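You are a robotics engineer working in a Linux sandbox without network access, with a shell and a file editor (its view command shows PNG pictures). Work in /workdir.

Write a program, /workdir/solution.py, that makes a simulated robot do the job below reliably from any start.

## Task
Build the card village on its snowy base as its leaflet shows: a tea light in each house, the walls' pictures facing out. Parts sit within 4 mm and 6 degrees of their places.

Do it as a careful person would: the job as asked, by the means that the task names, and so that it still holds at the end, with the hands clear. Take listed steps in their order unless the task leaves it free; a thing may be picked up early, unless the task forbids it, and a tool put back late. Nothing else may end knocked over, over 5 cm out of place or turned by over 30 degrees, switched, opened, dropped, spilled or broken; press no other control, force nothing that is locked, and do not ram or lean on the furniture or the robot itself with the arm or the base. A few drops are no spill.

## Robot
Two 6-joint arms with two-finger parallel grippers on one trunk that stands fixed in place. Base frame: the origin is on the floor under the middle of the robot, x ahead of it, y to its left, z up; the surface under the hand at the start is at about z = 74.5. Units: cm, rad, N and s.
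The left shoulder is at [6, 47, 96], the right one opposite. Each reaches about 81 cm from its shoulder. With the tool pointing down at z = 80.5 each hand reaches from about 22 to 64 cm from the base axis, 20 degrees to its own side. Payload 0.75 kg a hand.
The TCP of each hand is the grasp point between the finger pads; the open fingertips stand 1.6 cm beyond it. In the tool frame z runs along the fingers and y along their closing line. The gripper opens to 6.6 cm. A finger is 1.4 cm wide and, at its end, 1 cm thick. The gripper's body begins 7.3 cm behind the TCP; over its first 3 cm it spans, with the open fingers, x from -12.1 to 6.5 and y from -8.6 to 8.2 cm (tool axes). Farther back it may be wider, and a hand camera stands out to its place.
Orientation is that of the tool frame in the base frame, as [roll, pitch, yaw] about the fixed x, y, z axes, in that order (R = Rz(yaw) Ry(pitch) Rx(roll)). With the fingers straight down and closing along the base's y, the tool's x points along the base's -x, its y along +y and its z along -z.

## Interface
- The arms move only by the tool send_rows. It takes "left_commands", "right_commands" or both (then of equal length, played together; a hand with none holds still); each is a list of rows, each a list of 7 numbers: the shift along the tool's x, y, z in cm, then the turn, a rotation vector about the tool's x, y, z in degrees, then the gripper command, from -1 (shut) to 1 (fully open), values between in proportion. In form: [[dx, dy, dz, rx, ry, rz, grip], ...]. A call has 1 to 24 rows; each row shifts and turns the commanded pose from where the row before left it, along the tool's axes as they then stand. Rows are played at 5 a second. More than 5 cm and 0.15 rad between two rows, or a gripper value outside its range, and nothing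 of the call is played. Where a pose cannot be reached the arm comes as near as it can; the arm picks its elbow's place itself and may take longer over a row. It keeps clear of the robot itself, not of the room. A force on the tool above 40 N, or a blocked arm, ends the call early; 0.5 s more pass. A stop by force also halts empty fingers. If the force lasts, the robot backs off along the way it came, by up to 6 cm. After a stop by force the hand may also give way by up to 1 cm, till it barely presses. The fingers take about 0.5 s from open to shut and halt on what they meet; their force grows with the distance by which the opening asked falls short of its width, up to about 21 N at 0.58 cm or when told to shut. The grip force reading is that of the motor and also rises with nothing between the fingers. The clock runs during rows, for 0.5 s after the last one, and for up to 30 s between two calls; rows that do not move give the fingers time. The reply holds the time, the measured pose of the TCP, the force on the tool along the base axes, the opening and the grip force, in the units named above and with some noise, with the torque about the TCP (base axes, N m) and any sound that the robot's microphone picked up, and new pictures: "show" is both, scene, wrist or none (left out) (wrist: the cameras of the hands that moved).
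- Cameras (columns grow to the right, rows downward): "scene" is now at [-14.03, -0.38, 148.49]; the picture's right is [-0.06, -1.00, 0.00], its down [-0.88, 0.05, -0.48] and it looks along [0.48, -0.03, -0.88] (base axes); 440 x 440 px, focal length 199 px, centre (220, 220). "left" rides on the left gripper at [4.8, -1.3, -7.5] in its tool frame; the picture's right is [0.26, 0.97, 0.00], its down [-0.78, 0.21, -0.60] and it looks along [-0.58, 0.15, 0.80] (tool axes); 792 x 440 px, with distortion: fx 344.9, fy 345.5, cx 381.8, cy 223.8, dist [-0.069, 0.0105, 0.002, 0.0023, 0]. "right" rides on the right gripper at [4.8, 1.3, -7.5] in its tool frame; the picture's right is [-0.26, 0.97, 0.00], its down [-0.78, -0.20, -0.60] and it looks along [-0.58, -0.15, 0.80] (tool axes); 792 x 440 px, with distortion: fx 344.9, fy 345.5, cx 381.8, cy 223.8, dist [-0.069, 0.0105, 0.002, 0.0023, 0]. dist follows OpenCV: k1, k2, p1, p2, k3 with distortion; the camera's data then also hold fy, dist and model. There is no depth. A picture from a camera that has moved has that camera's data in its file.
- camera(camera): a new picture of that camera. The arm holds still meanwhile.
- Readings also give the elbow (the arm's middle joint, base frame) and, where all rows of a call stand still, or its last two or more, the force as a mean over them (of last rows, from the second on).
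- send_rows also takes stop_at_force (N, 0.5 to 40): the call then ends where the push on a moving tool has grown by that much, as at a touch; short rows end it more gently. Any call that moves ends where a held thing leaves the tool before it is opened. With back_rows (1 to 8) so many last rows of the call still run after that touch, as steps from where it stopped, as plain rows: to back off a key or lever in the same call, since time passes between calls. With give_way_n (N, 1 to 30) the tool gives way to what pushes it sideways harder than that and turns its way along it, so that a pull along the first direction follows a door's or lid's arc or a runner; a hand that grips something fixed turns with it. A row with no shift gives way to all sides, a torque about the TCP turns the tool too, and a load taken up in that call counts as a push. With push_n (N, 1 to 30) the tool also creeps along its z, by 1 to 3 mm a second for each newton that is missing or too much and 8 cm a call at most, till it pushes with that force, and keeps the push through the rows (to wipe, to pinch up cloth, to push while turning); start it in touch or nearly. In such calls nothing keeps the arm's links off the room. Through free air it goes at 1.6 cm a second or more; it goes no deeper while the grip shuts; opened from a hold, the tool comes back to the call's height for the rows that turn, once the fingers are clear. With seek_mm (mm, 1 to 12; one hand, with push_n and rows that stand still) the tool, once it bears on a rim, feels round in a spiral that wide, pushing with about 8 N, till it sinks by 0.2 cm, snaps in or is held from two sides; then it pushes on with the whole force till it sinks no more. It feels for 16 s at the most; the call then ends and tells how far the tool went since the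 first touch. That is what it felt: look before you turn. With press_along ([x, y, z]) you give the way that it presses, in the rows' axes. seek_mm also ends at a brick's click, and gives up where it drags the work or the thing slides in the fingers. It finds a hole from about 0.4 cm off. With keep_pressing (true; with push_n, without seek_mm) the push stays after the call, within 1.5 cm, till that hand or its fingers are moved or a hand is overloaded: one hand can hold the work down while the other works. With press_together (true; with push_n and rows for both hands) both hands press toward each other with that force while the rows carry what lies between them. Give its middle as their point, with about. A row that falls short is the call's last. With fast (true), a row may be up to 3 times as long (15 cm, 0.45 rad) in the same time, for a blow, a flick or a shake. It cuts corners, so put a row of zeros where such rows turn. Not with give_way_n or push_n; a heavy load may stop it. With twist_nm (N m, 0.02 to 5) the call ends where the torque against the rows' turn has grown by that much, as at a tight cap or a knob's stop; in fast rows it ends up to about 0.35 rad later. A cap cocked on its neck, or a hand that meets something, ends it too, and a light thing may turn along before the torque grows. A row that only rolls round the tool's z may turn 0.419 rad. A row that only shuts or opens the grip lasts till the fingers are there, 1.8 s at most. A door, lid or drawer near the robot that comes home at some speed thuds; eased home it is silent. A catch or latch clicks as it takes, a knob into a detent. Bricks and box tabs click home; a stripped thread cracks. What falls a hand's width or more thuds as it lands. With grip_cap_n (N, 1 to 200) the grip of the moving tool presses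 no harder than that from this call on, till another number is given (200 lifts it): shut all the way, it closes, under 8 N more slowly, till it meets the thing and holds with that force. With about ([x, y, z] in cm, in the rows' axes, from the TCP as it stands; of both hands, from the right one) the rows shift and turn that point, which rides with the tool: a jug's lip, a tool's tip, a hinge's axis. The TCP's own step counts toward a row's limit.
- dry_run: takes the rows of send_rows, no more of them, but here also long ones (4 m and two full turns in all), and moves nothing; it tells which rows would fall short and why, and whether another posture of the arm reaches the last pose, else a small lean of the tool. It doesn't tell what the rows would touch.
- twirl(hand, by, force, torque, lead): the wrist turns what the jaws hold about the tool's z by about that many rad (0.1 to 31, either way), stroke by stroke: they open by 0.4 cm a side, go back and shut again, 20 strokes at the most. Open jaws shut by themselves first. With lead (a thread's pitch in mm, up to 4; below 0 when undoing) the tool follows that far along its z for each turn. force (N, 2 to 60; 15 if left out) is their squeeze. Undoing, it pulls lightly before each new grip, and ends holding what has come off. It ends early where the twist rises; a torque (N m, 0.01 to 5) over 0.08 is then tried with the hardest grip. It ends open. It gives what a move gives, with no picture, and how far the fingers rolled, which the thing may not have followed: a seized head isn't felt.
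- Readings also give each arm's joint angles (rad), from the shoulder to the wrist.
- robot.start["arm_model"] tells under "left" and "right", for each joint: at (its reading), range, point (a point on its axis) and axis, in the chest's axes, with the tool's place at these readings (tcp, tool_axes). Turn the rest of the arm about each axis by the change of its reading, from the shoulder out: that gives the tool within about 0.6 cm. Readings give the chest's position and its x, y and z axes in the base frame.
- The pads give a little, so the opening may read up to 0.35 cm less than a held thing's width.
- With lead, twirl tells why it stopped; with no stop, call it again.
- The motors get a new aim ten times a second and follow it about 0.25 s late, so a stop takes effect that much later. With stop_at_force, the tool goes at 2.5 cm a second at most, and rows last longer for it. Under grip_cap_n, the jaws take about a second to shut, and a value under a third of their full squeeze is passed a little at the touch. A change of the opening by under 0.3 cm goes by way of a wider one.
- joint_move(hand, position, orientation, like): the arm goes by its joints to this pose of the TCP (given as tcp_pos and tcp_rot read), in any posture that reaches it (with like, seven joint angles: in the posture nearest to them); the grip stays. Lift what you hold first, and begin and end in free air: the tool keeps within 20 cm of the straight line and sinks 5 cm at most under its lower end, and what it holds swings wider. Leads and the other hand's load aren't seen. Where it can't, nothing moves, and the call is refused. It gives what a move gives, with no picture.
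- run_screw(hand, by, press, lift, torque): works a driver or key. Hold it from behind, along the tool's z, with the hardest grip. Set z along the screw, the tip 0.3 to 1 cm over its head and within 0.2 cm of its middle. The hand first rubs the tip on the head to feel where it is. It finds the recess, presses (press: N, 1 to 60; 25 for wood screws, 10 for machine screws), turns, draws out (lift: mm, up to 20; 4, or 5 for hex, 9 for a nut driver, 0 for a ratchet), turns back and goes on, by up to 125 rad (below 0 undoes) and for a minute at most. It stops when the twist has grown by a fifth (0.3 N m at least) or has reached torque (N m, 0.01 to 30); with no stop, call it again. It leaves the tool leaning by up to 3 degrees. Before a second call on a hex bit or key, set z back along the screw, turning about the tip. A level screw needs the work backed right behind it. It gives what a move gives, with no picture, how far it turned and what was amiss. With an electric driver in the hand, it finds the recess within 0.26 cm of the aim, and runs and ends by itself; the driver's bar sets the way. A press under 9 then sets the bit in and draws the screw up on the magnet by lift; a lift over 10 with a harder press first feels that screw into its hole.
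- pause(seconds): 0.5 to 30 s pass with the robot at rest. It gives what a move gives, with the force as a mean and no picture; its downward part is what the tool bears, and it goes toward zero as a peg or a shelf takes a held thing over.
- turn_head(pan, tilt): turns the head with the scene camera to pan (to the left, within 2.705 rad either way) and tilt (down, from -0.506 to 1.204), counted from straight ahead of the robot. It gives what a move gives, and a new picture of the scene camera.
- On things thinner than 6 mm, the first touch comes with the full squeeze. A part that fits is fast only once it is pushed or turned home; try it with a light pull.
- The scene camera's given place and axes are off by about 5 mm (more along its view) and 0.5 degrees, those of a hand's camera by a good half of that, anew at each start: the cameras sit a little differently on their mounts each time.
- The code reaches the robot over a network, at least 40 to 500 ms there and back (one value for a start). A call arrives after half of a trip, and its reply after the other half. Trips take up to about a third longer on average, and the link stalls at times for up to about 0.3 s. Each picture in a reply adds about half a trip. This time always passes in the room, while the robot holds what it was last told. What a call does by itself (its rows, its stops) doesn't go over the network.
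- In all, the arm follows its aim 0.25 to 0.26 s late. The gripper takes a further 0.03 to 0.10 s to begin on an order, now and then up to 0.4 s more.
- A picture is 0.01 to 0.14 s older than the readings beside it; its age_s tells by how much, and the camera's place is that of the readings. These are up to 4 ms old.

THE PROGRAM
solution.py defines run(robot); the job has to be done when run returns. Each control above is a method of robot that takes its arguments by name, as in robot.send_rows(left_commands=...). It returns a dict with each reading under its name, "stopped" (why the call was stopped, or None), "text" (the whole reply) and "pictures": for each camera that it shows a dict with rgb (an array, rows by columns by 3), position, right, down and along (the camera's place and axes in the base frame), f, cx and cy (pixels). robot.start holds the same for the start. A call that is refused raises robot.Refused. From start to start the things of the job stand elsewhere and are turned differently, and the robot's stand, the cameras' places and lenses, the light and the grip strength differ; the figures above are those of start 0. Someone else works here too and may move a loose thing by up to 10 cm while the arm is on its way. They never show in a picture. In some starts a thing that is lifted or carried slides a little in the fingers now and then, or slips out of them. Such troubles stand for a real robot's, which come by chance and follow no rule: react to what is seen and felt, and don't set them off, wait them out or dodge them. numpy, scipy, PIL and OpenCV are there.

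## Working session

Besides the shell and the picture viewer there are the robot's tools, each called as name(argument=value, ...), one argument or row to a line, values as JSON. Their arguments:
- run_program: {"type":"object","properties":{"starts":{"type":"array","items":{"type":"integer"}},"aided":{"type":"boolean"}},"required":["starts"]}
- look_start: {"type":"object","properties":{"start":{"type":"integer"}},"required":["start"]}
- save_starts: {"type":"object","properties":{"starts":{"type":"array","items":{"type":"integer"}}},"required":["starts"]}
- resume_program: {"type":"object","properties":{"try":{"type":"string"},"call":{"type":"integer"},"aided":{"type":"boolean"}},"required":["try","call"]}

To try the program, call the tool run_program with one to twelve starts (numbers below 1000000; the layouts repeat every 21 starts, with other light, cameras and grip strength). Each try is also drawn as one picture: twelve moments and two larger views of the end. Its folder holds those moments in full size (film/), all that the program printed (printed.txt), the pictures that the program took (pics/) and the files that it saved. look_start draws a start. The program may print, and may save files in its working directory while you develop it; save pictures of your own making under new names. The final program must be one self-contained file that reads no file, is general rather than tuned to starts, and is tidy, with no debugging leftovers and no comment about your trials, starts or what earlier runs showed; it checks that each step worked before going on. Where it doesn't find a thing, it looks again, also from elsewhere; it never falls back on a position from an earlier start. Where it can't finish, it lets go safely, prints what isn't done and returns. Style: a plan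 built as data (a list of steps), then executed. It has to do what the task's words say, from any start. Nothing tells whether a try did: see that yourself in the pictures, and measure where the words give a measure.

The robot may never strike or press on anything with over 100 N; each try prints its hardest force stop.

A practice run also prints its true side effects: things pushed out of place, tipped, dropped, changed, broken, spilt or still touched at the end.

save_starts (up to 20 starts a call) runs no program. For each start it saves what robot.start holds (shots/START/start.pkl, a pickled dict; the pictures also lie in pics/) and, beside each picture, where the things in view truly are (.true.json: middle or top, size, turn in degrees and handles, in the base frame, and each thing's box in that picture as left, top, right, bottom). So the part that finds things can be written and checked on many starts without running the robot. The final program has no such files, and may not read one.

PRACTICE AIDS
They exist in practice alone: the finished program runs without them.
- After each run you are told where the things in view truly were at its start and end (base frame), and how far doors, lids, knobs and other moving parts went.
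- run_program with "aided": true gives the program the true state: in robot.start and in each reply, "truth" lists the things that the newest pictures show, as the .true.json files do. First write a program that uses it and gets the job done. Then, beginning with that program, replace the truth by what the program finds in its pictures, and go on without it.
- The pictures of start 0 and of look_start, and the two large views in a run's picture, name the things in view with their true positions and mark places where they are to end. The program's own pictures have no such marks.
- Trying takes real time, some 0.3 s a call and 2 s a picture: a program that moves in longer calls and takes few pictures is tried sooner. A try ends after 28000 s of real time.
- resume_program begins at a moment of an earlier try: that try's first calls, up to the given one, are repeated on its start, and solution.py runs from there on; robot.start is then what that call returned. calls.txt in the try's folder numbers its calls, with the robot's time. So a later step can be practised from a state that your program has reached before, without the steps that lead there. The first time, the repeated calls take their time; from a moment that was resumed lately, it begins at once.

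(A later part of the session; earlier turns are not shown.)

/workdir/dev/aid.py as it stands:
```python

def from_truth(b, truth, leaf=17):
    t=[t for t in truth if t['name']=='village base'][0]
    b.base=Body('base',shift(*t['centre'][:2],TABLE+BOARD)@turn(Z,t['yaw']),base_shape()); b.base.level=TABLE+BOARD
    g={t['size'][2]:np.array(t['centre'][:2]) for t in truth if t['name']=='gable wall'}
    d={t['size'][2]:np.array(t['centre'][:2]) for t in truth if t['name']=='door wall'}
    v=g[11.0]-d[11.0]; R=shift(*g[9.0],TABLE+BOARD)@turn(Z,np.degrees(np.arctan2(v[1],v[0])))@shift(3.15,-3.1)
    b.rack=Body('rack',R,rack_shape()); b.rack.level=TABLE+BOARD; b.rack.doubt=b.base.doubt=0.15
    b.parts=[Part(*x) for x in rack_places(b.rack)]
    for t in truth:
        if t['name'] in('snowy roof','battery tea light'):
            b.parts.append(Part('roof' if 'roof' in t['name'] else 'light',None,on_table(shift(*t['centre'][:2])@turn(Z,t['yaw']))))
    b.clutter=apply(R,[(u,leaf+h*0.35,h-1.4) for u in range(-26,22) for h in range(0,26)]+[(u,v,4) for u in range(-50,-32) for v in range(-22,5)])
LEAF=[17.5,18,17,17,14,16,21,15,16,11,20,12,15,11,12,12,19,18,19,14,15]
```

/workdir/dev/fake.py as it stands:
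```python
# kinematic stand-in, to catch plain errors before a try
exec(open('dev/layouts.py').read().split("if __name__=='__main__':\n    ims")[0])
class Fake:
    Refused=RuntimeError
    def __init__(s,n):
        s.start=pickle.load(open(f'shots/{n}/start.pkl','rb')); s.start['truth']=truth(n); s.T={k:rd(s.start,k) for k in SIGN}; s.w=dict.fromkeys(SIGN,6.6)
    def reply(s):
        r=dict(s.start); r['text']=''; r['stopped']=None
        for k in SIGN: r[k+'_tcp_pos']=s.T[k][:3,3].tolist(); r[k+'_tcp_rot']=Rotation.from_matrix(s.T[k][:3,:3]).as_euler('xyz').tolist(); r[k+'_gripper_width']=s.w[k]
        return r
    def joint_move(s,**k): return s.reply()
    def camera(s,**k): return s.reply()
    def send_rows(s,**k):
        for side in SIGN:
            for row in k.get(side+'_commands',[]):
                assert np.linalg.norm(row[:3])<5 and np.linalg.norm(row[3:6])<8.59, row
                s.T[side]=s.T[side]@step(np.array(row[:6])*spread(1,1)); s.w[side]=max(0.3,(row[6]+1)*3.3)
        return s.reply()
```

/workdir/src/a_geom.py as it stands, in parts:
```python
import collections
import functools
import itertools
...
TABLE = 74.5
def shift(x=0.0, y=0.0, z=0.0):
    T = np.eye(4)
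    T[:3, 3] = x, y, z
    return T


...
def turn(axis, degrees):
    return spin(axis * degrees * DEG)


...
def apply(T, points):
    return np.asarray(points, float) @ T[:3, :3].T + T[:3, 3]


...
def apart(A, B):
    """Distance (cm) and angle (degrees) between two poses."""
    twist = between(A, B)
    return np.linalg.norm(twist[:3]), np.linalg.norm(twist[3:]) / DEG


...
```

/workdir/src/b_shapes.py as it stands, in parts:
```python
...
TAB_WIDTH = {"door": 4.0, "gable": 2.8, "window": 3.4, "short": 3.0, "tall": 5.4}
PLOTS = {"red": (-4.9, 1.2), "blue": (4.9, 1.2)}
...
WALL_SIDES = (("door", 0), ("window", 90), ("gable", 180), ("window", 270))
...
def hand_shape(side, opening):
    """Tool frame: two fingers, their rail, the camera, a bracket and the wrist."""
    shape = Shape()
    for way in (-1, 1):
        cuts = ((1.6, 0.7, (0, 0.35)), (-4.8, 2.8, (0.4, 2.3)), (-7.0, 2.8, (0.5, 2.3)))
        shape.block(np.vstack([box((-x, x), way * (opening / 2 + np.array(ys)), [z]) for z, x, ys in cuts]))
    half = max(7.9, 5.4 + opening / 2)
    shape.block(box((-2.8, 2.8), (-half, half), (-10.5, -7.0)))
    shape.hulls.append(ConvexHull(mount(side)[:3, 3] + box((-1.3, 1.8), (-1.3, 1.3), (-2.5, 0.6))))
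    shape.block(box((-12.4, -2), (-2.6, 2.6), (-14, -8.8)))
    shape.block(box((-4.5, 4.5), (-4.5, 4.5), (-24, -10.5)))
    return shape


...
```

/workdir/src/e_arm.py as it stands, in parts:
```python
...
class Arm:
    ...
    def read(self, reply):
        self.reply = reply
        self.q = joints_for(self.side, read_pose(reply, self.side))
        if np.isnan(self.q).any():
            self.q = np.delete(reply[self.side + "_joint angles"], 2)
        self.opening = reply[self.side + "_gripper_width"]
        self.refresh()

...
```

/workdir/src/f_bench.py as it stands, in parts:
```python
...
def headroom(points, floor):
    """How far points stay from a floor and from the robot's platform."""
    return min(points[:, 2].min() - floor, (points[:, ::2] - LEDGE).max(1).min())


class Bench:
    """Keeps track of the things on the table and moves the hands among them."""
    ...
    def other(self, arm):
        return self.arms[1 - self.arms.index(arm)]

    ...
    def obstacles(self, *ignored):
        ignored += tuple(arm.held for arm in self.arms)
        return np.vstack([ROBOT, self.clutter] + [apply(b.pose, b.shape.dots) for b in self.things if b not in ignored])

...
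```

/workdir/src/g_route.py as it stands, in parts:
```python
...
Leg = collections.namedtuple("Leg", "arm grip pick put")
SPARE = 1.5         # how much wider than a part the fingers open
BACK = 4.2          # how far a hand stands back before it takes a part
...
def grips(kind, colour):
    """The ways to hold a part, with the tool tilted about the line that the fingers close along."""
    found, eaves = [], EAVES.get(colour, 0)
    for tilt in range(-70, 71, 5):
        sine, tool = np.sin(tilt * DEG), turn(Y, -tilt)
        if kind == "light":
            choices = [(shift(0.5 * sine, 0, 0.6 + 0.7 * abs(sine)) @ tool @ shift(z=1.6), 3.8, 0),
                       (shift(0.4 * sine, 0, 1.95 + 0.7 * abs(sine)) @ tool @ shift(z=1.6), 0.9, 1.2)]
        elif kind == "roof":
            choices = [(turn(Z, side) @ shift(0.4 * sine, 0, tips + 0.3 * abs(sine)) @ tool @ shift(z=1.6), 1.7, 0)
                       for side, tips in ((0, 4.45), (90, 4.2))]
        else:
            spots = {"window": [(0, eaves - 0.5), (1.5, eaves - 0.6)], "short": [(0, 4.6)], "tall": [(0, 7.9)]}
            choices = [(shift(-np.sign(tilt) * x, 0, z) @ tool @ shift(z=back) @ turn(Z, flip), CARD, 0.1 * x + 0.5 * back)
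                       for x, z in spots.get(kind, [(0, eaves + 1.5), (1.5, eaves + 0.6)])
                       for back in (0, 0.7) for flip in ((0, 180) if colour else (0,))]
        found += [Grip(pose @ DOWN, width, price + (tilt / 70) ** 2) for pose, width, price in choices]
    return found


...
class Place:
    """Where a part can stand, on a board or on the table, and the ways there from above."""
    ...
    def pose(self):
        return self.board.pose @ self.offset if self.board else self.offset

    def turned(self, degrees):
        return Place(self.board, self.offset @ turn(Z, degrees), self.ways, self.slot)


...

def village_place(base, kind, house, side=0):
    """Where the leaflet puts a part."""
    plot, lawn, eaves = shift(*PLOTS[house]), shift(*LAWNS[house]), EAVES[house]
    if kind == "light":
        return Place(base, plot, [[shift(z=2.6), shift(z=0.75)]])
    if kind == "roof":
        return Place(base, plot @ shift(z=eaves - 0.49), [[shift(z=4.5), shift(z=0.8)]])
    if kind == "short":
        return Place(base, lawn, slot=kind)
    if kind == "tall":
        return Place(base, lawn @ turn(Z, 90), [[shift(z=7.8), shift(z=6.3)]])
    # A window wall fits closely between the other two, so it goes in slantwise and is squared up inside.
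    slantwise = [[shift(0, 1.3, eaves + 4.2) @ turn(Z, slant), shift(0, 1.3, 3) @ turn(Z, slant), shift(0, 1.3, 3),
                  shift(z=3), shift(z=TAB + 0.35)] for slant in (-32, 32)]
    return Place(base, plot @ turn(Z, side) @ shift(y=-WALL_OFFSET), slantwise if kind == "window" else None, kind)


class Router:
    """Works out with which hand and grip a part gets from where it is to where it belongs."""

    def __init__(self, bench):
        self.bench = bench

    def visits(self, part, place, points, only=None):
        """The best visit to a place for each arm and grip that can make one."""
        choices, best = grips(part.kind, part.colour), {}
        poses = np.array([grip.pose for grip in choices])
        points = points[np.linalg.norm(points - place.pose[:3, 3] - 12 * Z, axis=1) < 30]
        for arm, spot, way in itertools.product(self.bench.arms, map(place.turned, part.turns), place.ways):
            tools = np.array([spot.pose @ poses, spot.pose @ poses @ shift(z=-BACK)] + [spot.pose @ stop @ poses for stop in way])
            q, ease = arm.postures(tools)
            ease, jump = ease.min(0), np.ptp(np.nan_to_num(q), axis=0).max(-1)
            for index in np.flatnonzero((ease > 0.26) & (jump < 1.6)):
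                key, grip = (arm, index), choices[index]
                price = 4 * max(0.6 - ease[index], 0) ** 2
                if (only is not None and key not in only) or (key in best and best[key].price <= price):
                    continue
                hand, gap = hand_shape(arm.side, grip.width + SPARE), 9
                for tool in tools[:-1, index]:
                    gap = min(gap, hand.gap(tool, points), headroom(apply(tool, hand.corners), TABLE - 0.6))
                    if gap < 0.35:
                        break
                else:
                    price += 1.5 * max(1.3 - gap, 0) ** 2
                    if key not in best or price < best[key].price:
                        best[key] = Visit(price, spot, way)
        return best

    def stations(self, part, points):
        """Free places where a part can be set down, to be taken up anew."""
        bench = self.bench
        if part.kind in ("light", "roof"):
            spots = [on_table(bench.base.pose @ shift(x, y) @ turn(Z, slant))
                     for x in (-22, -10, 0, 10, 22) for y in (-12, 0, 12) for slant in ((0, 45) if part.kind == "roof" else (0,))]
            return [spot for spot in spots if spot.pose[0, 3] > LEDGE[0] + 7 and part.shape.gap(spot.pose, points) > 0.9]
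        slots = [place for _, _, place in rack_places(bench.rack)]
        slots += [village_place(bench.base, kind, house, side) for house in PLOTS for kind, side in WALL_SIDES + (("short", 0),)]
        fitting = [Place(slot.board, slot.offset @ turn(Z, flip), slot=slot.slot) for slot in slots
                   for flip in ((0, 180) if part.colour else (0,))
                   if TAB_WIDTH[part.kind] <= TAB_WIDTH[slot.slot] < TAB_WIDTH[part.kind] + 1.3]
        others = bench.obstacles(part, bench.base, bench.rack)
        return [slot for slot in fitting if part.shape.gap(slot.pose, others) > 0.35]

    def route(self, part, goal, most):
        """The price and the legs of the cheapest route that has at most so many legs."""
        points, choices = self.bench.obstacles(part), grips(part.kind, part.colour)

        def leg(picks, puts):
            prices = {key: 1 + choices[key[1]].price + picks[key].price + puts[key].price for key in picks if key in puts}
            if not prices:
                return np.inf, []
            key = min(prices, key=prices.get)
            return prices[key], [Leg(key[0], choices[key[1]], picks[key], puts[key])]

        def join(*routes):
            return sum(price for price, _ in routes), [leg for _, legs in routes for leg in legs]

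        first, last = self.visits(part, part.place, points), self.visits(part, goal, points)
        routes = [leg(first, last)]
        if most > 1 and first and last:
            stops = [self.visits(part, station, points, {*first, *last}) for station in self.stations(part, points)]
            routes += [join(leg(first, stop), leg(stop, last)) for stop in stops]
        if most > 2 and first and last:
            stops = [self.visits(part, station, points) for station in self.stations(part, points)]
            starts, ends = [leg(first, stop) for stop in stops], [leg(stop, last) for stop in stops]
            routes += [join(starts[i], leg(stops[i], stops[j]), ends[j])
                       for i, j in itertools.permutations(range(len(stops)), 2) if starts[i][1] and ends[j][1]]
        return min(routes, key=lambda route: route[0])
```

View /workdir/tmp/b.png

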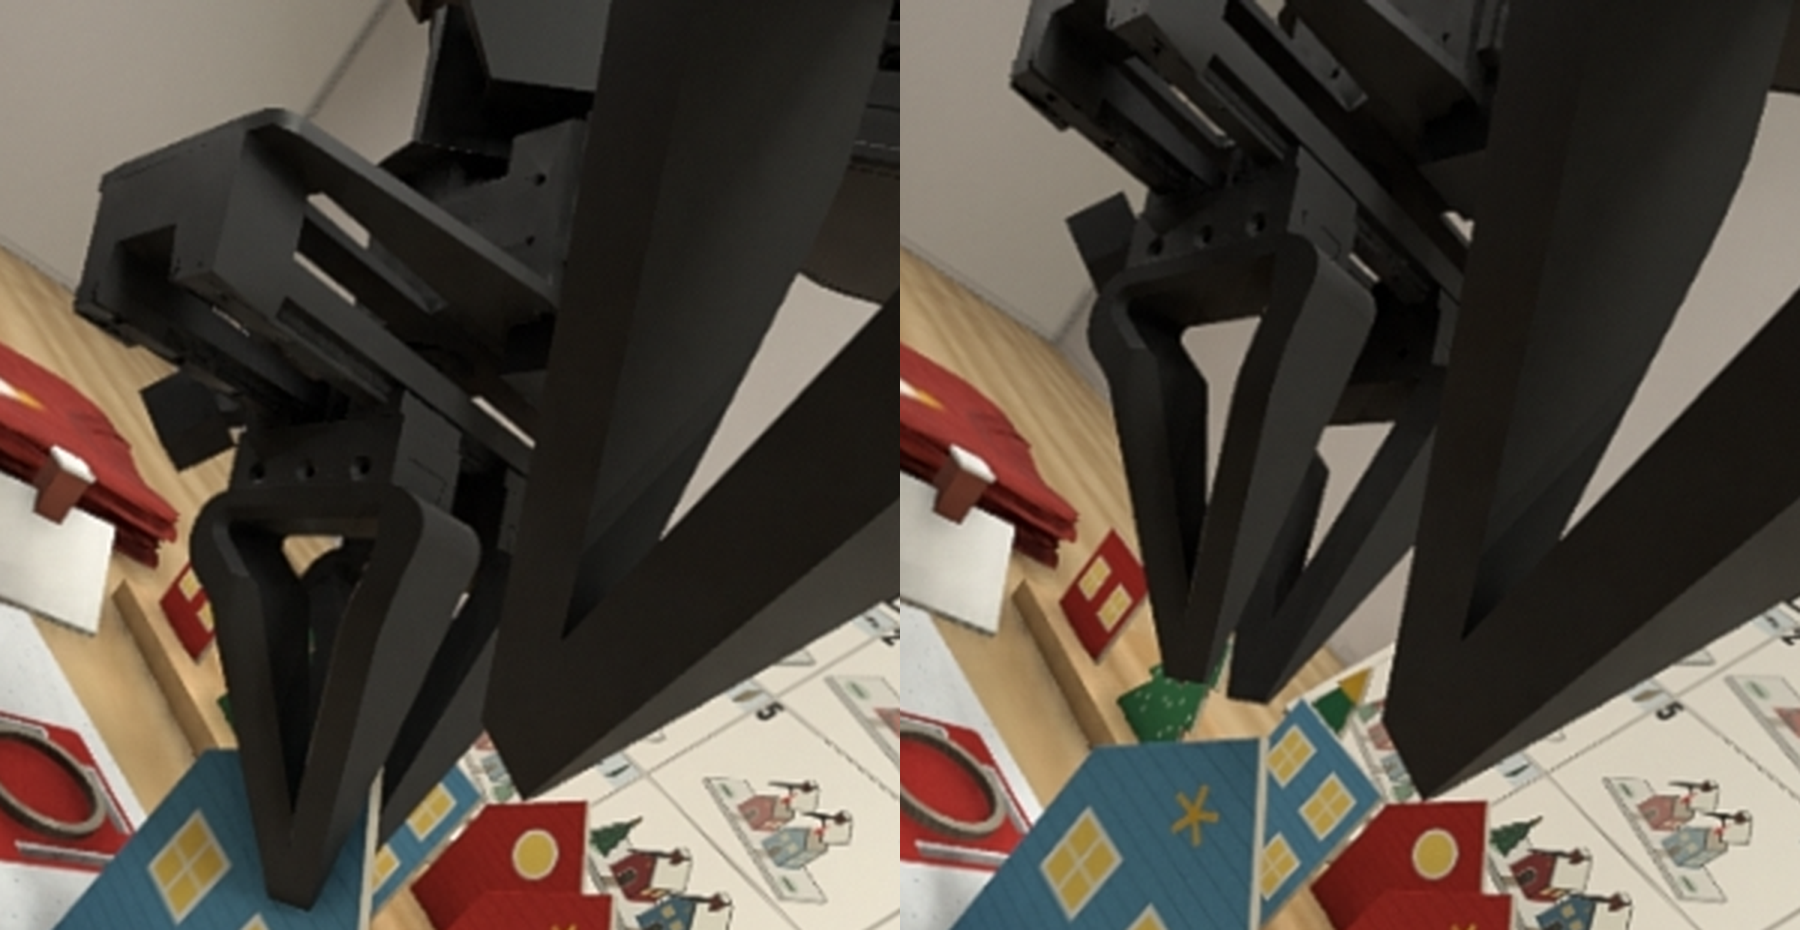

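```bash
cd /workdir && rm -rf .git && python - <<'EOF'
p='src/b_shapes.py'; s=open(p).read()
s=s.replace("cuts = ((1.6, 0.7, (0, 0.35)), (-4.8, 2.8, (0.4, 2.3)), (-7.0, 2.8, (0.5, 2.3)))","cuts = ((1.6, 0.6, (0, 0.45)), (-5.4, 2.7, (0.4, 2.3)), (-7.0, 2.7, (0.5, 2.3)))")
open(p,'w').write(s)
p='src/g_route.py'; s=open(p).read()
s=s.replace("SPARE = 1.5 ","SPARE = 1.3 ")
s=s.replace('''[(0, eaves - 0.5), (1.5, eaves - 0.6)]''','''[(x, eaves - 0.4) for x in (-1.6, -0.8, 0, 1.5)]''')
s=s.replace("CARD, 0.1 * x + 0.5 * back)","CARD, 0.1 * abs(x) + 0.5 * back)")
s=s.replace("[[shift(0, 1.3, eaves + 4.2) @ turn(Z, slant), shift(0, 1.3, 3) @ turn(Z, slant), shift(0, 1.3, 3),","[[shift(z=eaves + 3) @ turn(Z, slant), shift(0, 1.2, 3) @ turn(Z, slant), shift(0, 1.2, 3),")
s=s.replace('''                hand, gap = hand_shape(arm.side, grip.width + SPARE), 9
                for tool in tools[:-1, index]:
                    gap = min(gap, hand.gap(tool, points), headroom(apply(tool, hand.corners), TABLE - 0.6))
                    if gap < 0.35:''','''                gap = 9
                for stop, tool in enumerate(tools[:-1, index]):
                    hand = hand_shape(arm.side, grip.width + SPARE * (stop < 2))
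                    gap = min(gap, hand.gap(tool, points), headroom(apply(tool, hand.corners), TABLE - 0.6))
                    if gap < 0.3:''')
open(p,'w').write(s)
EOF
(timeout 560 python dev/plan3.py 0 0 2 4 6 8 10 12 14 16 18 > tmp/p1.txt 2>&1 &  timeout 560 python dev/plan3.py 0 1 3 5 7 9 11 13 15 17 19 > tmp/p2.txt 2>&1; wait); cat tmp/p1.txt tmp/p2.txt | sort -n
```

```text
0 13s bli:r15(1.5) rli:FAIL bga:r10(1.0) rdo:r10(1.0) bdo:l15(1.1) rga:r45+r10(3.0) rwi:r0(1.7) rwi:l0(1.7) bwi:r25+r0(2.9) bwi:r35+r0(2.9) rro:l0(1.0) bro:r0(1.0) rsh:l0(1.0) bsh:r5(1.0) bta:r0(1.5) rta:l25(2.0)
1 19s bli:l30(1.5) rli:FAIL bdo:l5(1.0) rdo:l30(1.4) bga:r35+r5(2.3) rga:l45+l0(2.4) rwi:l0(1.7) bwi:l10(2.0) rwi:r35+l35+l0(4.2) bwi:r50+r0(3.7) rro:l0(1.0) bro:r5(1.0) rsh:l0(1.0) bsh:r10(1.0) bta:r10(1.6) rta:l20(1.8)
2 11s bli:r30(1.5) rli:l20(1.5) rdo:r0(1.0) bga:r0(1.0) rga:r25(1.5) bdo:l45(1.6) rwi:r0(1.7) bwi:r10(2.0) bwi:r10(2.0) rwi:FAIL rro:r20(1.2) bro:r25(1.3) rsh:r0(1.0) bsh:r35(1.3) rta:r0(1.5) bta:FAIL
3 12s bli:r30(1.5) rli:r15(1.5) bga:r0(1.0) rdo:r0(1.0) rga:r35+r0(2.3) bdo:FAIL rwi:r0(1.7) bwi:r10(2.1) bwi:r20+r0(2.8) rwi:FAIL rro:r0(1.0) bro:r35(1.4) rsh:r0(1.0) bsh:r50(1.6) bta:r0(1.5) rta:FAIL
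4 18s bli:r30(1.5) rli:l30(1.6) bga:r40(1.4) bdo:l5(1.5) rdo:r30+r0(2.2) rga:l45+l20(3.8) rwi:r0(1.7) bwi:l25+l10(3.1) rwi:l40+r30+r0(4.7) bwi:FAIL rro:r0(1.0) bro:l0(1.0) bsh:l5(1.0) rsh:r10(1.0) rta:r15(1.7) bta:l25(2.1)
5 18s bli:l15(1.5) rli:r15(1.5) rdo:r10(1.0) bga:r10(1.0) rga:r45(1.9) bdo:l25+r0(2.2) rwi:r0(1.7) bwi:r25+r0(2.9) bwi:r30+r0(2.9) rwi:l35+r30+r0(4.3) bro:l25(1.1) rro:r40(1.3) rsh:r0(1.0) bsh:l15(1.0) rta:r0(1.5) bta:l45(2.4)
6 25s bli:l30(1.5) rli:r15(1.6) bdo:l5(1.0) rdo:r20(1.1) bga:r5(1.5) rga:l45+l0(2.5) rwi:l0(1.7) bwi:l15+l10(3.0) rwi:r35+l10(3.8) bwi:r35+r0(3.0) bro:r0(1.0) rro:l35(1.3) rsh:l0(1.0) bsh:r5(1.0) bta:r0(1.5) rta:l20(1.8)
7 26s bli:r15(1.5) rli:l15(1.5) bdo:l5(1.0) rdo:l25(1.2) bga:r35+r0(2.3) rga:l35+l0(2.3) rwi:l0(1.7) bwi:l0(1.9) rwi:r35+l25+l0(4.1) bwi:r50+r0(3.7) rro:l0(1.0) bro:r40(1.6) rsh:l0(1.0) bsh:r10(1.0) bta:r10(1.6) rta:l15(1.6)
8 24s bli:r30(1.5) rli:r15(1.5) bga:r20(1.1) bdo:l0(1.2) rdo:r15(1.3) rga:l35(2.1) rwi:r0(1.7) bwi:l15+l0(2.8) bwi:r40+r0(3.2) rwi:l15+r45+r0(4.2) rro:r0(1.0) bro:l5(1.0) rsh:r0(1.0) bsh:l5(1.0) rta:r0(1.5) bta:l20(1.8)
9 22s bli:l30(1.5) rli:r15(1.6) bdo:l10(1.0) rdo:r25(1.1) bga:r20+r5(2.1) rga:l45+l0(2.5) rwi:l0(1.7) bwi:l15+l10(3.0) rwi:r25+l35+l0(4.1) bwi:r45+r0(3.1) rro:l0(1.0) bro:r5(1.0) rsh:l0(1.0) bsh:r5(1.0) bta:r0(1.5) rta:l20(1.8)
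10 18s bli:r30(1.5) rli:l15(1.5) rdo:r10(1.0) bga:r10(1.0) bdo:l30(1.2) rga:r45+r0(2.9) rwi:r0(1.7) rwi:l0(1.7) bwi:r25+r0(2.9) bwi:r30+r0(2.9) rro:r0(1.0) bro:l50+r30(2.8) rsh:r5(1.0) bsh:l35+r30(3.1) bta:r0(1.5) rta:l55(2.1)
11 18s bli:l30(1.5) rli:r25(1.6) bdo:l5(1.0) rdo:l25(1.2) rga:l30+l0(2.2) bga:r35+r5(2.3) rwi:l0(1.7) bwi:l0(2.0) rwi:r30+l25+l0(4.2) bwi:r50+r0(3.6) rro:l0(1.0) bro:r0(1.0) rsh:l0(1.0) bsh:r10(1.0) rta:l10(1.6) bta:r10(1.6)
12 19s bli:l30(1.5) rli:FAIL bga:r10(1.0) rdo:r15(1.0) bdo:l15(1.1) rga:l40+l5(2.4) rwi:r0(1.7) rwi:l0(1.7) bwi:r30+r0(2.9) bwi:r35+r0(3.0) bro:r0(1.0) rro:l0(1.0) rsh:l0(1.0) bsh:r5(1.0) bta:r0(1.5) rta:l15(1.7)
13 15s bli:r30(1.5) rli:r15(1.5) rdo:r5(1.0) bga:r15(1.0) bdo:l45(1.6) rga:r45+r0(3.1) rwi:r0(1.7) bwi:r25+r0(2.8) bwi:r30+r0(2.9) rwi:FAIL rro:r0(1.0) bro:r35(1.5) rsh:r0(1.0) bsh:r50(2.1) rta:r0(1.5) bta:FAIL
14 16s bli:r15(1.5) rli:l30(1.5) bdo:l0(1.0) rdo:l30(1.2) rga:l35(1.3) bga:r35+l0(2.3) rwi:l0(1.7) bwi:l10(1.9) rwi:r35+l30+l0(4.1) bwi:r50+l30+l0(4.9) rro:l0(1.0) bro:r20(1.1) rsh:l0(1.0) bsh:r10(1.0) bta:r10(1.6) rta:l15(1.7)
15 13s bli:r15(1.5) rli:l35(1.7) bdo:l0(1.0) rdo:l30(1.2) rga:l30(1.2) bga:r45+l0(2.5) rwi:l0(1.7) bwi:l0(1.9) bwi:l50+l0(3.9) rwi:r40+l25+l0(4.2) rro:l0(1.0) bro:r20(1.1) rsh:l0(1.0) bsh:r20(1.1) rta:l10(1.6) bta:r20(1.9)
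16 15s bli:r15(1.5) rli:l15(1.5) bdo:l5(1.0) rdo:l30(1.4) rga:l30(2.0) bga:r35+l0(2.3) rwi:l0(1.7) bwi:l10(2.0) rwi:r35+l35+l0(4.2) bwi:r50+r0(3.9) bro:r0(1.0) rro:FAIL rsh:l0(1.0) bsh:r10(1.0) bta:r10(1.6) rta:l20(1.8)
17 14s bli:l30(1.5) rli:l15(1.5) bdo:l0(1.0) rdo:l20(1.1) rga:l25(1.3) bga:r45+l0(2.5) rwi:l0(1.7) bwi:l0(1.7) bwi:l50+l10(3.7) rwi:r45+l20+l0(4.5) rro:l0(1.0) bro:r30(1.3) rsh:l0(1.0) bsh:r25(1.2) rta:l10(1.6) bta:r20(1.8)
18 12s bli:r15(1.5) rli:l15(1.5) bdo:l0(1.0) rdo:l25(1.1) rga:l30(1.2) bga:r30+l0(2.2) rwi:l0(1.7) bwi:l0(1.7) bwi:l50+l0(3.9) rwi:r35+l25+l0(4.1) rro:l0(1.0) bro:r45(1.5) rsh:l0(1.0) bsh:r15(1.0) bta:r10(1.6) rta:l10(1.6)
19 10s bli:r15(1.5) rli:l15(1.5) bga:r15(1.1) rdo:r20(1.1) bdo:l20(1.1) rga:FAIL rwi:r0(1.7) rwi:l0(1.7) bwi:r35+r0(3.0) bwi:r45+r0(3.1) rro:l0(1.0) bro:r0(1.0) rsh:l5(1.0) bsh:r5(1.0) bta:r0(1.5) rta:l55(2.1)
```

```bash
cd /workdir && cat > dev/plan4.py <<'EOF'
exec(open('dev/fake.py').read()); exec(open('dev/aid.py').read())
for s in map(int,sys.argv[1:]):
    F=Fake(s); b=Bench(F); from_truth(b,F.start['truth'],LEAF[s]); b.floor=TABLE; R=Router(b)
    for p in b.parts:
        if p.kind in('door','gable'): p.place=village_place(b.base,p.kind,p.colour,0 if p.kind=='door' else 180); p.pose=p.place.pose
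    def show(p,place):
        v=R.visits(p,place,b.obstacles(p)); G=grips(p.kind,p.colour); out={}
        for (arm,i),x in v.items():
            g=G[i].pose; t=round(np.degrees(np.arctan2(g[0,2],-g[2,2]))); k=(arm.side[0],t); out[k]=min(out.get(k,9),x.price+G[i].price)
        return ' '.join(f'{a}{t}:{c:.1f}' for (a,t),c in sorted(out.items()))
    for p in b.parts:
        if p.kind=='window': print(s,p.name,p.pose[:2,3].round(),show(p,p.place))
    for h in PLOTS:
        p=[p for p in b.parts if p.name==h+' window'][0]
        for side in (90,270):
            pl=village_place(b.base,'window',h,side); print(s,'goal',h,side,pl.pose[:2,3].round(),show(p,pl))
EOF
python dev/plan4.py 2 4
```

```text
2 red window [52.  8.] l5:0.3 l10:0.1 l15:0.0 l20:0.1 l25:0.1 l30:0.2 l35:0.2 l40:0.3 l45:0.4 l50:0.6 l55:0.9 l60:1.9
2 blue window [53. -9.] r-65:1.4 r-60:0.9 r-55:0.6 r-50:0.5 r-45:0.4 r-40:0.3 r-35:0.2 r-30:0.2 r-25:0.1 r-20:0.1 r-15:0.0 r-10:0.0 r-5:0.2
2 red window [ 53. -34.] r-70:1.0 r-65:0.9 r-60:0.7 r-55:0.6 r-50:0.5 r-45:0.4 r-40:0.3 r-35:0.2 r-30:0.2 r-25:0.1 r-20:0.1 r-15:0.0 r-10:0.0 r-5:0.0 r0:0.0 r5:0.0 r10:0.0 r15:0.0 r20:0.1 r25:0.1 r30:0.2 r35:0.2 r40:0.3 r45:0.4 r50:1.4 r55:2.1
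2 blue window [ 59. -20.] r-65:1.3 r-60:0.8 r-55:0.6 r-50:0.5 r-45:0.4 r-40:0.3 r-35:0.2 r-30:0.2 r-25:0.1 r-20:0.1 r-15:0.0 r-10:0.1 r-5:0.2
2 goal red 90 [ 35. -12.] r-20:2.0 r-15:1.8 r-10:0.9 r-5:1.3 r0:0.7 r5:1.4 r10:0.9 r15:1.8 r20:2.0
2 goal red 270 [35. -6.] l-20:2.5 r-20:2.0 r-15:1.8 r-10:0.9 r-5:1.3 r0:0.7 r5:1.4 r10:0.9 r15:1.8 r20:2.0
2 goal blue 90 [ 35. -22.] r-20:2.0 r-15:1.8 r-10:0.9 r-5:1.3 r0:0.7 r5:1.3 r10:0.9 r15:1.8 r20:2.0
2 goal blue 270 [ 35. -16.] r-20:2.0 r-15:1.8 r-10:0.9 r-5:1.3 r0:0.7 r5:1.3 r10:0.9 r15:1.8 r20:2.0
4 red window [52. 21.] l-30:0.6 l-25:0.2 l-20:0.1 l-15:0.0 l-10:0.0 l-5:0.0 l0:0.0 l5:0.0 l10:0.0 l15:0.0 l20:0.1 l25:0.1 l30:0.2 l35:0.2 l40:0.3 l45:0.4 l50:0.6 l55:0.9 l60:1.9
4 blue window [53.  4.] l15:0.4 l20:0.2 l25:0.1 l30:0.2 l35:0.2 l40:0.3 l45:0.6 l50:0.7 l55:1.0 l60:1.3 r-60:1.6 r-55:1.0 r-50:0.9 r-45:1.1
4 red window [ 54. -21.] r-70:1.0 r-65:0.9 r-60:0.7 r-55:0.6 r-50:0.5 r-45:0.4 r-40:0.3 r-35:0.2 r-30:0.2 r-25:0.1 r-20:0.1 r-15:0.0 r-10:0.0 r-5:0.0 r0:0.0 r5:0.0 r10:0.0 r15:0.1 r20:0.2 r25:0.5
4 blue window [60. -6.] 
4 goal red 90 [40. -4.] r-20:2.0 r-15:1.8 r-10:0.9 r-5:1.3 r0:0.7 r5:1.4 r10:0.9 r15:1.9 r20:2.5
4 goal red 270 [ 40. -10.] r-20:2.0 r-15:1.8 r-10:0.9 r-5:1.3 r0:0.7 r5:1.4 r10:0.9 r15:1.8 r20:2.0
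4 goal blue 90 [39.  5.] l-20:2.0 l-15:1.8 l-10:0.9 l-5:1.3 l0:0.7 l5:1.3 l10:0.9 l15:1.8 l20:2.0 r-20:2.1 r-15:2.1
4 goal blue 270 [39. -0.] l5:1.5 l10:0.9 l15:1.8 l20:2.0 r-5:1.7 r0:0.9 r5:1.3 r10:0.9 r15:1.8 r20:2.0
```

```bash
cd /workdir && python - <<'EOF'
p='src/g_route.py'; s=open(p).read()
s=s.replace('''        return Place(self.board, self.offset @ turn(Z, degrees), self.ways, self.slot)''','''        T = turn(Z, degrees)
        return Place(self.board, self.offset @ T, [[T.T @ stop @ T for stop in way] for way in self.ways], self.slot)''')
s=s.replace("for slant in (-32, 32)]","for slant in (-40, 40)]")
old=s[s.index("        fitting = ["):s.index("    def route(")]
new='''        others = bench.obstacles(part, bench.base, bench.rack)
        return [slot.turned(flip) for slot in slots for flip in ((0, 180) if part.colour else (0,))
                if 0 <= TAB_WIDTH[slot.slot] - TAB_WIDTH[part.kind] < 1.3
                and part.shape.gap(slot.pose, others) > (-0.02 if slot.slot == part.kind else 0.35)
                and all(apart(slot.pose, other.pose)[0] > 1 for other in bench.parts if other is not part)]

'''
s=s.replace(old,new)
s=s.replace('''class Router:
    """Works out with which hand and grip a part gets from where it is to where it belongs."""

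    def __init__(self, bench):
        self.bench = bench
''','''class Router(Bench):
    """Works out with which hand and grip each part gets from where it is to where it belongs."""
''')
s=s.replace("self.bench.","self.").replace("        bench = self.bench\n","").replace("bench.","self.")
old=s[s.index("    def route("):]
new='''    def routes(self, part, goal):
        """The price and the legs of the cheapest route with one leg, then with up to two, then three."""
        points, choices = self.obstacles(part), grips(part.kind, part.colour)

        def leg(picks, puts):
            prices = {key: 1 + choices[key[1]].price + picks[key].price + puts[key].price for key in picks if key in puts}
            if not prices:
                return np.inf, []
            key = min(prices, key=prices.get)
            return prices[key], [Leg(key[0], choices[key[1]], picks[key], puts[key])]

        def cheapest(*routes):
            return min(((sum(price for price, _ in legs), [leg for _, one in legs for leg in one]) for legs in routes),
                       key=lambda route: route[0])

        first, last = self.visits(part, part.place, points), self.visits(part, goal, points)
        stations = self.stations(part, points) if first and last else []
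        best = leg(first, last)
        yield best
        stops = [self.visits(part, station, points, {*first, *last}) for station in stations]
        starts, ends = [leg(first, stop) for stop in stops], [leg(stop, last) for stop in stops]
        best = cheapest([best], *zip(starts, ends))
        yield best
        stops = [self.visits(part, station, points) for station in stations]
        yield cheapest([best], *((starts[i], leg(stops[i], stops[j]), ends[j])
                                 for i, j in itertools.permutations(range(len(stops)), 2) if starts[i][1] and ends[j][1]))

    def route(self, part, goal):
        """The price and the legs of a good route; the price is infinite if there is none."""
        for count, (price, legs) in enumerate(self.routes(part, goal)):
            if price < count + 2.3:
                break
        return price, legs

    @contextlib.contextmanager
    def supposing(self, part, place):
        """Lets a part stand at a place for a while, in thought."""
        before = part.place, part.pose, part.done
        part.place, part.pose, part.done = place, place.pose, True
        yield
        part.place, part.pose, part.done = before

    def schedule(self, steps, patience):
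        """An order for the leaflet's steps in which each part has a route: a list of moves, or None."""
        if not steps:
            return []
        prices = {(job, part): self.route(part, job.place)[0] for job in steps[0] for part in self.parts if job.takes(part)}

        def with_twin(choice):
            rest = [min(price, 12) for (job, part), price in prices.items()
                    if job.takes(choice[1]) and job is not choice[0] and part is not choice[1]]
            return prices[choice] + 0.9 * sum(rest)
        for job, part in sorted((choice for choice in prices if prices[choice] < np.inf), key=with_twin):
            rest = [other for other in steps[0] if other is not job]
            with self.supposing(part, job.place):
                moves = self.schedule([rest] * bool(rest) + steps[1:], patience)
            if moves is not None:
                return [Move(job, part, prices[job, part])] + moves
            if not rest or next(patience, None) is None:
                break
        return None
'''
s=s.replace(old,new)
s=s.replace('''SPARE = 1.3''','''Move = collections.namedtuple("Move", "job part price")
SPARE = 1.3''')
s=s.replace('''def village_place(''','''class Job:
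    """One place of the leaflet that is to be filled."""

    def __init__(self, base, kind, house, side=0):
        self.kind, self.house, self.place, self.part = kind, house, village_place(base, kind, house, side), None

    def takes(self, part):
        return part.kind == self.kind and part.colour in (None, self.house) and not part.done


def village_place(''')
open(p,'w').write(s)
p='src/a_geom.py'; s=open(p).read()
s=s.replace('import functools','import contextlib\nimport functools')
open(p,'w').write(s)
EOF
cat > dev/plan3.py <<'EOF'
exec(open('dev/fake.py').read()); exec(open('dev/aid.py').read())
STEPS=[[("light","red",0),("light","blue",0)],
 [(k,h,s) for h in PLOTS for k,s in WALL_SIDES if k!='window'],[(k,h,s) for h in PLOTS for k,s in WALL_SIDES if k=='window'],
 [("roof",h,0) for h in PLOTS],[("short",h,0) for h in PLOTS],[("tall",h,0) for h in PLOTS]]
def tl(g): return round(np.degrees(np.arccos(-g.pose[2,2])))
for s in map(int,sys.argv[1:]):
  for tow in ((0,0),(2,0),(3.8,0),(3,2.5),(3,-2.5)):
    F=Fake(s); b=Router(F); from_truth(b,F.start['truth'],LEAF[s]); b.floor=TABLE; t0=time.time(); out=[]
    b.rack.pose=shift(-tow[0],tow[1])@b.rack.pose
    for p in b.parts: p.pose=p.place.pose
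    moves=b.schedule([[Job(b.base,*j) for j in st] for st in STEPS],iter(range(3))); t1=time.time()
    for m in moves or []:
        price,legs=b.route(m.part,m.job.place)
        out.append(f"{m.job.house[0]}{m.job.kind[:2]}:"+'+'.join(l.arm.side[0]+str(tl(l.grip)) for l in legs)+f'({price:.1f})')
        p=m.part; p.done=True; p.place=m.job.place; p.pose=p.place.pose
    print(s,tow,f'{t1-t0:.0f}s',round(sum(m.price for m in moves or [])),' '.join(out),flush=True)
    if moves: break
EOF
(timeout 570 python dev/plan3.py 0 2 4 12 16 > tmp/p1.txt 2>&1 &  timeout 570 python dev/plan3.py 1 3 13 19 > tmp/p2.txt 2>&1; wait); cat tmp/p1.txt tmp/p2.txt | sort -s -n -k1,1
```

```text
0 (0, 0) 2s 0 
0 (2, 0) 3s 0 
0 (3.8, 0) 21s 25 bli:r15(1.5) rli:l35(2.5) bga:r0(1.0) rdo:r0(1.0) bdo:l15(1.1) rga:l35+l0(2.3) rwi:r0(1.7) rwi:l0(1.7) bwi:r10(2.0) bwi:r25+r0(2.8) rro:l0(1.0) bro:r0(1.0) rsh:l0(1.0) bsh:r5(1.0) bta:r0(1.5) rta:l10(1.6)
1 (0, 0) 2s 0 
1 (2, 0) 2s 0 
1 (3.8, 0) 42s 28 bli:l30(1.5) rli:r35(2.6) bdo:l0(1.0) rdo:r20(1.1) rga:l20(1.3) bga:r15+r5(2.1) bwi:l0(1.7) bwi:l45+l10(4.0) rwi:l0(1.8) rwi:r20+l20+l0(3.9) rro:l0(1.0) bro:r5(1.0) rsh:l0(1.0) bsh:r5(1.0) bta:r0(1.5) rta:l5(1.5)
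2 (0, 0) 20s 0 
2 (2, 0) 20s 25 bli:r30(1.5) rli:l20(1.5) rdo:r0(1.0) bga:r0(1.0) rga:r25(1.1) bdo:l45(1.4) bwi:r0(1.7) bwi:r0(1.8) rwi:r0(1.7) rwi:r45+r0(4.0) rro:r20(1.2) bro:r25(1.3) rsh:r0(1.0) bsh:r25(1.2) rta:r0(1.5) bta:r55(2.1)
3 (0, 0) 5s 0 
3 (2, 0) 5s 0 
3 (3.8, 0) 29s 27 bli:r30(1.5) rli:r15(1.5) rdo:r0(1.0) bga:r0(1.0) rga:r15(1.4) bdo:l45(2.3) bwi:r0(1.7) bwi:r10(2.0) rwi:r0(1.7) rwi:l0+l15(4.8) bro:r0(1.0) rro:l25(1.2) bsh:r5(1.0) rsh:l30(1.2) bta:r0(1.5) rta:r55(2.1)
4 (0, 0) 40s 0 
4 (2, 0) 48s 29 bli:l15(1.5) rli:r15(1.5) bdo:l0(1.0) bga:r25(1.2) rdo:r15(1.6) rga:l35(2.1) rwi:r0(1.7) rwi:l30+r20+r0(5.3) bwi:l20+l0(2.8) bwi:r45+r0(3.4) rro:r0(1.0) bro:l0(1.0) rsh:r0(1.0) bsh:l5(1.0) rta:r5(1.5) bta:l20(1.8)
12 (0, 0) 3s 0 
12 (2, 0) 3s 0 
12 (3.8, 0) 2s 0 
12 (3, 2.5) 2s 0 
12 (3, -2.5) 2s 0 
13 (0, 0) 39s 0 
13 (2, 0) 37s 0 
13 (3.8, 0) 19s 25 bli:r30(1.5) rli:r15(1.5) rdo:r0(1.0) bga:r0(1.0) bdo:l40(1.3) rga:r25(1.4) bwi:r10(1.9) bwi:r10(2.0) rwi:r0(1.7) rwi:l0+l10(3.2) bro:r0(1.0) rro:l20(1.2) bsh:r5(1.0) rsh:l20(1.1) bta:r0(1.5) rta:l50(2.3)
16 (0, 0) 33s 0 
16 (2, 0) 28s 27 bli:r15(1.5) rli:l15(1.5) bdo:l0(1.0) rdo:r25(1.2) rga:l30(1.3) bga:r25+l0(2.1) rwi:l0(1.7) rwi:r20(3.4) bwi:l0(1.9) bwi:r45+r0(3.1) bro:r0(1.0) rro:l30(2.5) rsh:l0(1.0) bsh:r5(1.0) bta:r5(1.5) rta:l10(1.6)
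19 (0, 0) 3s 0 
19 (2, 0) 21s 26 bli:r15(1.5) rli:l15(1.5) bga:r10(1.0) rdo:r15(1.0) bdo:l15(1.0) rga:l50+l0(3.0) rwi:r0(1.7) rwi:l0(1.7) bwi:r30+r0(2.9) bwi:r35+r0(3.0) rro:l0(1.0) bro:r0(1.0) rsh:l0(1.0) bsh:r5(1.0) bta:r0(1.5) rta:l25(2.0)
```

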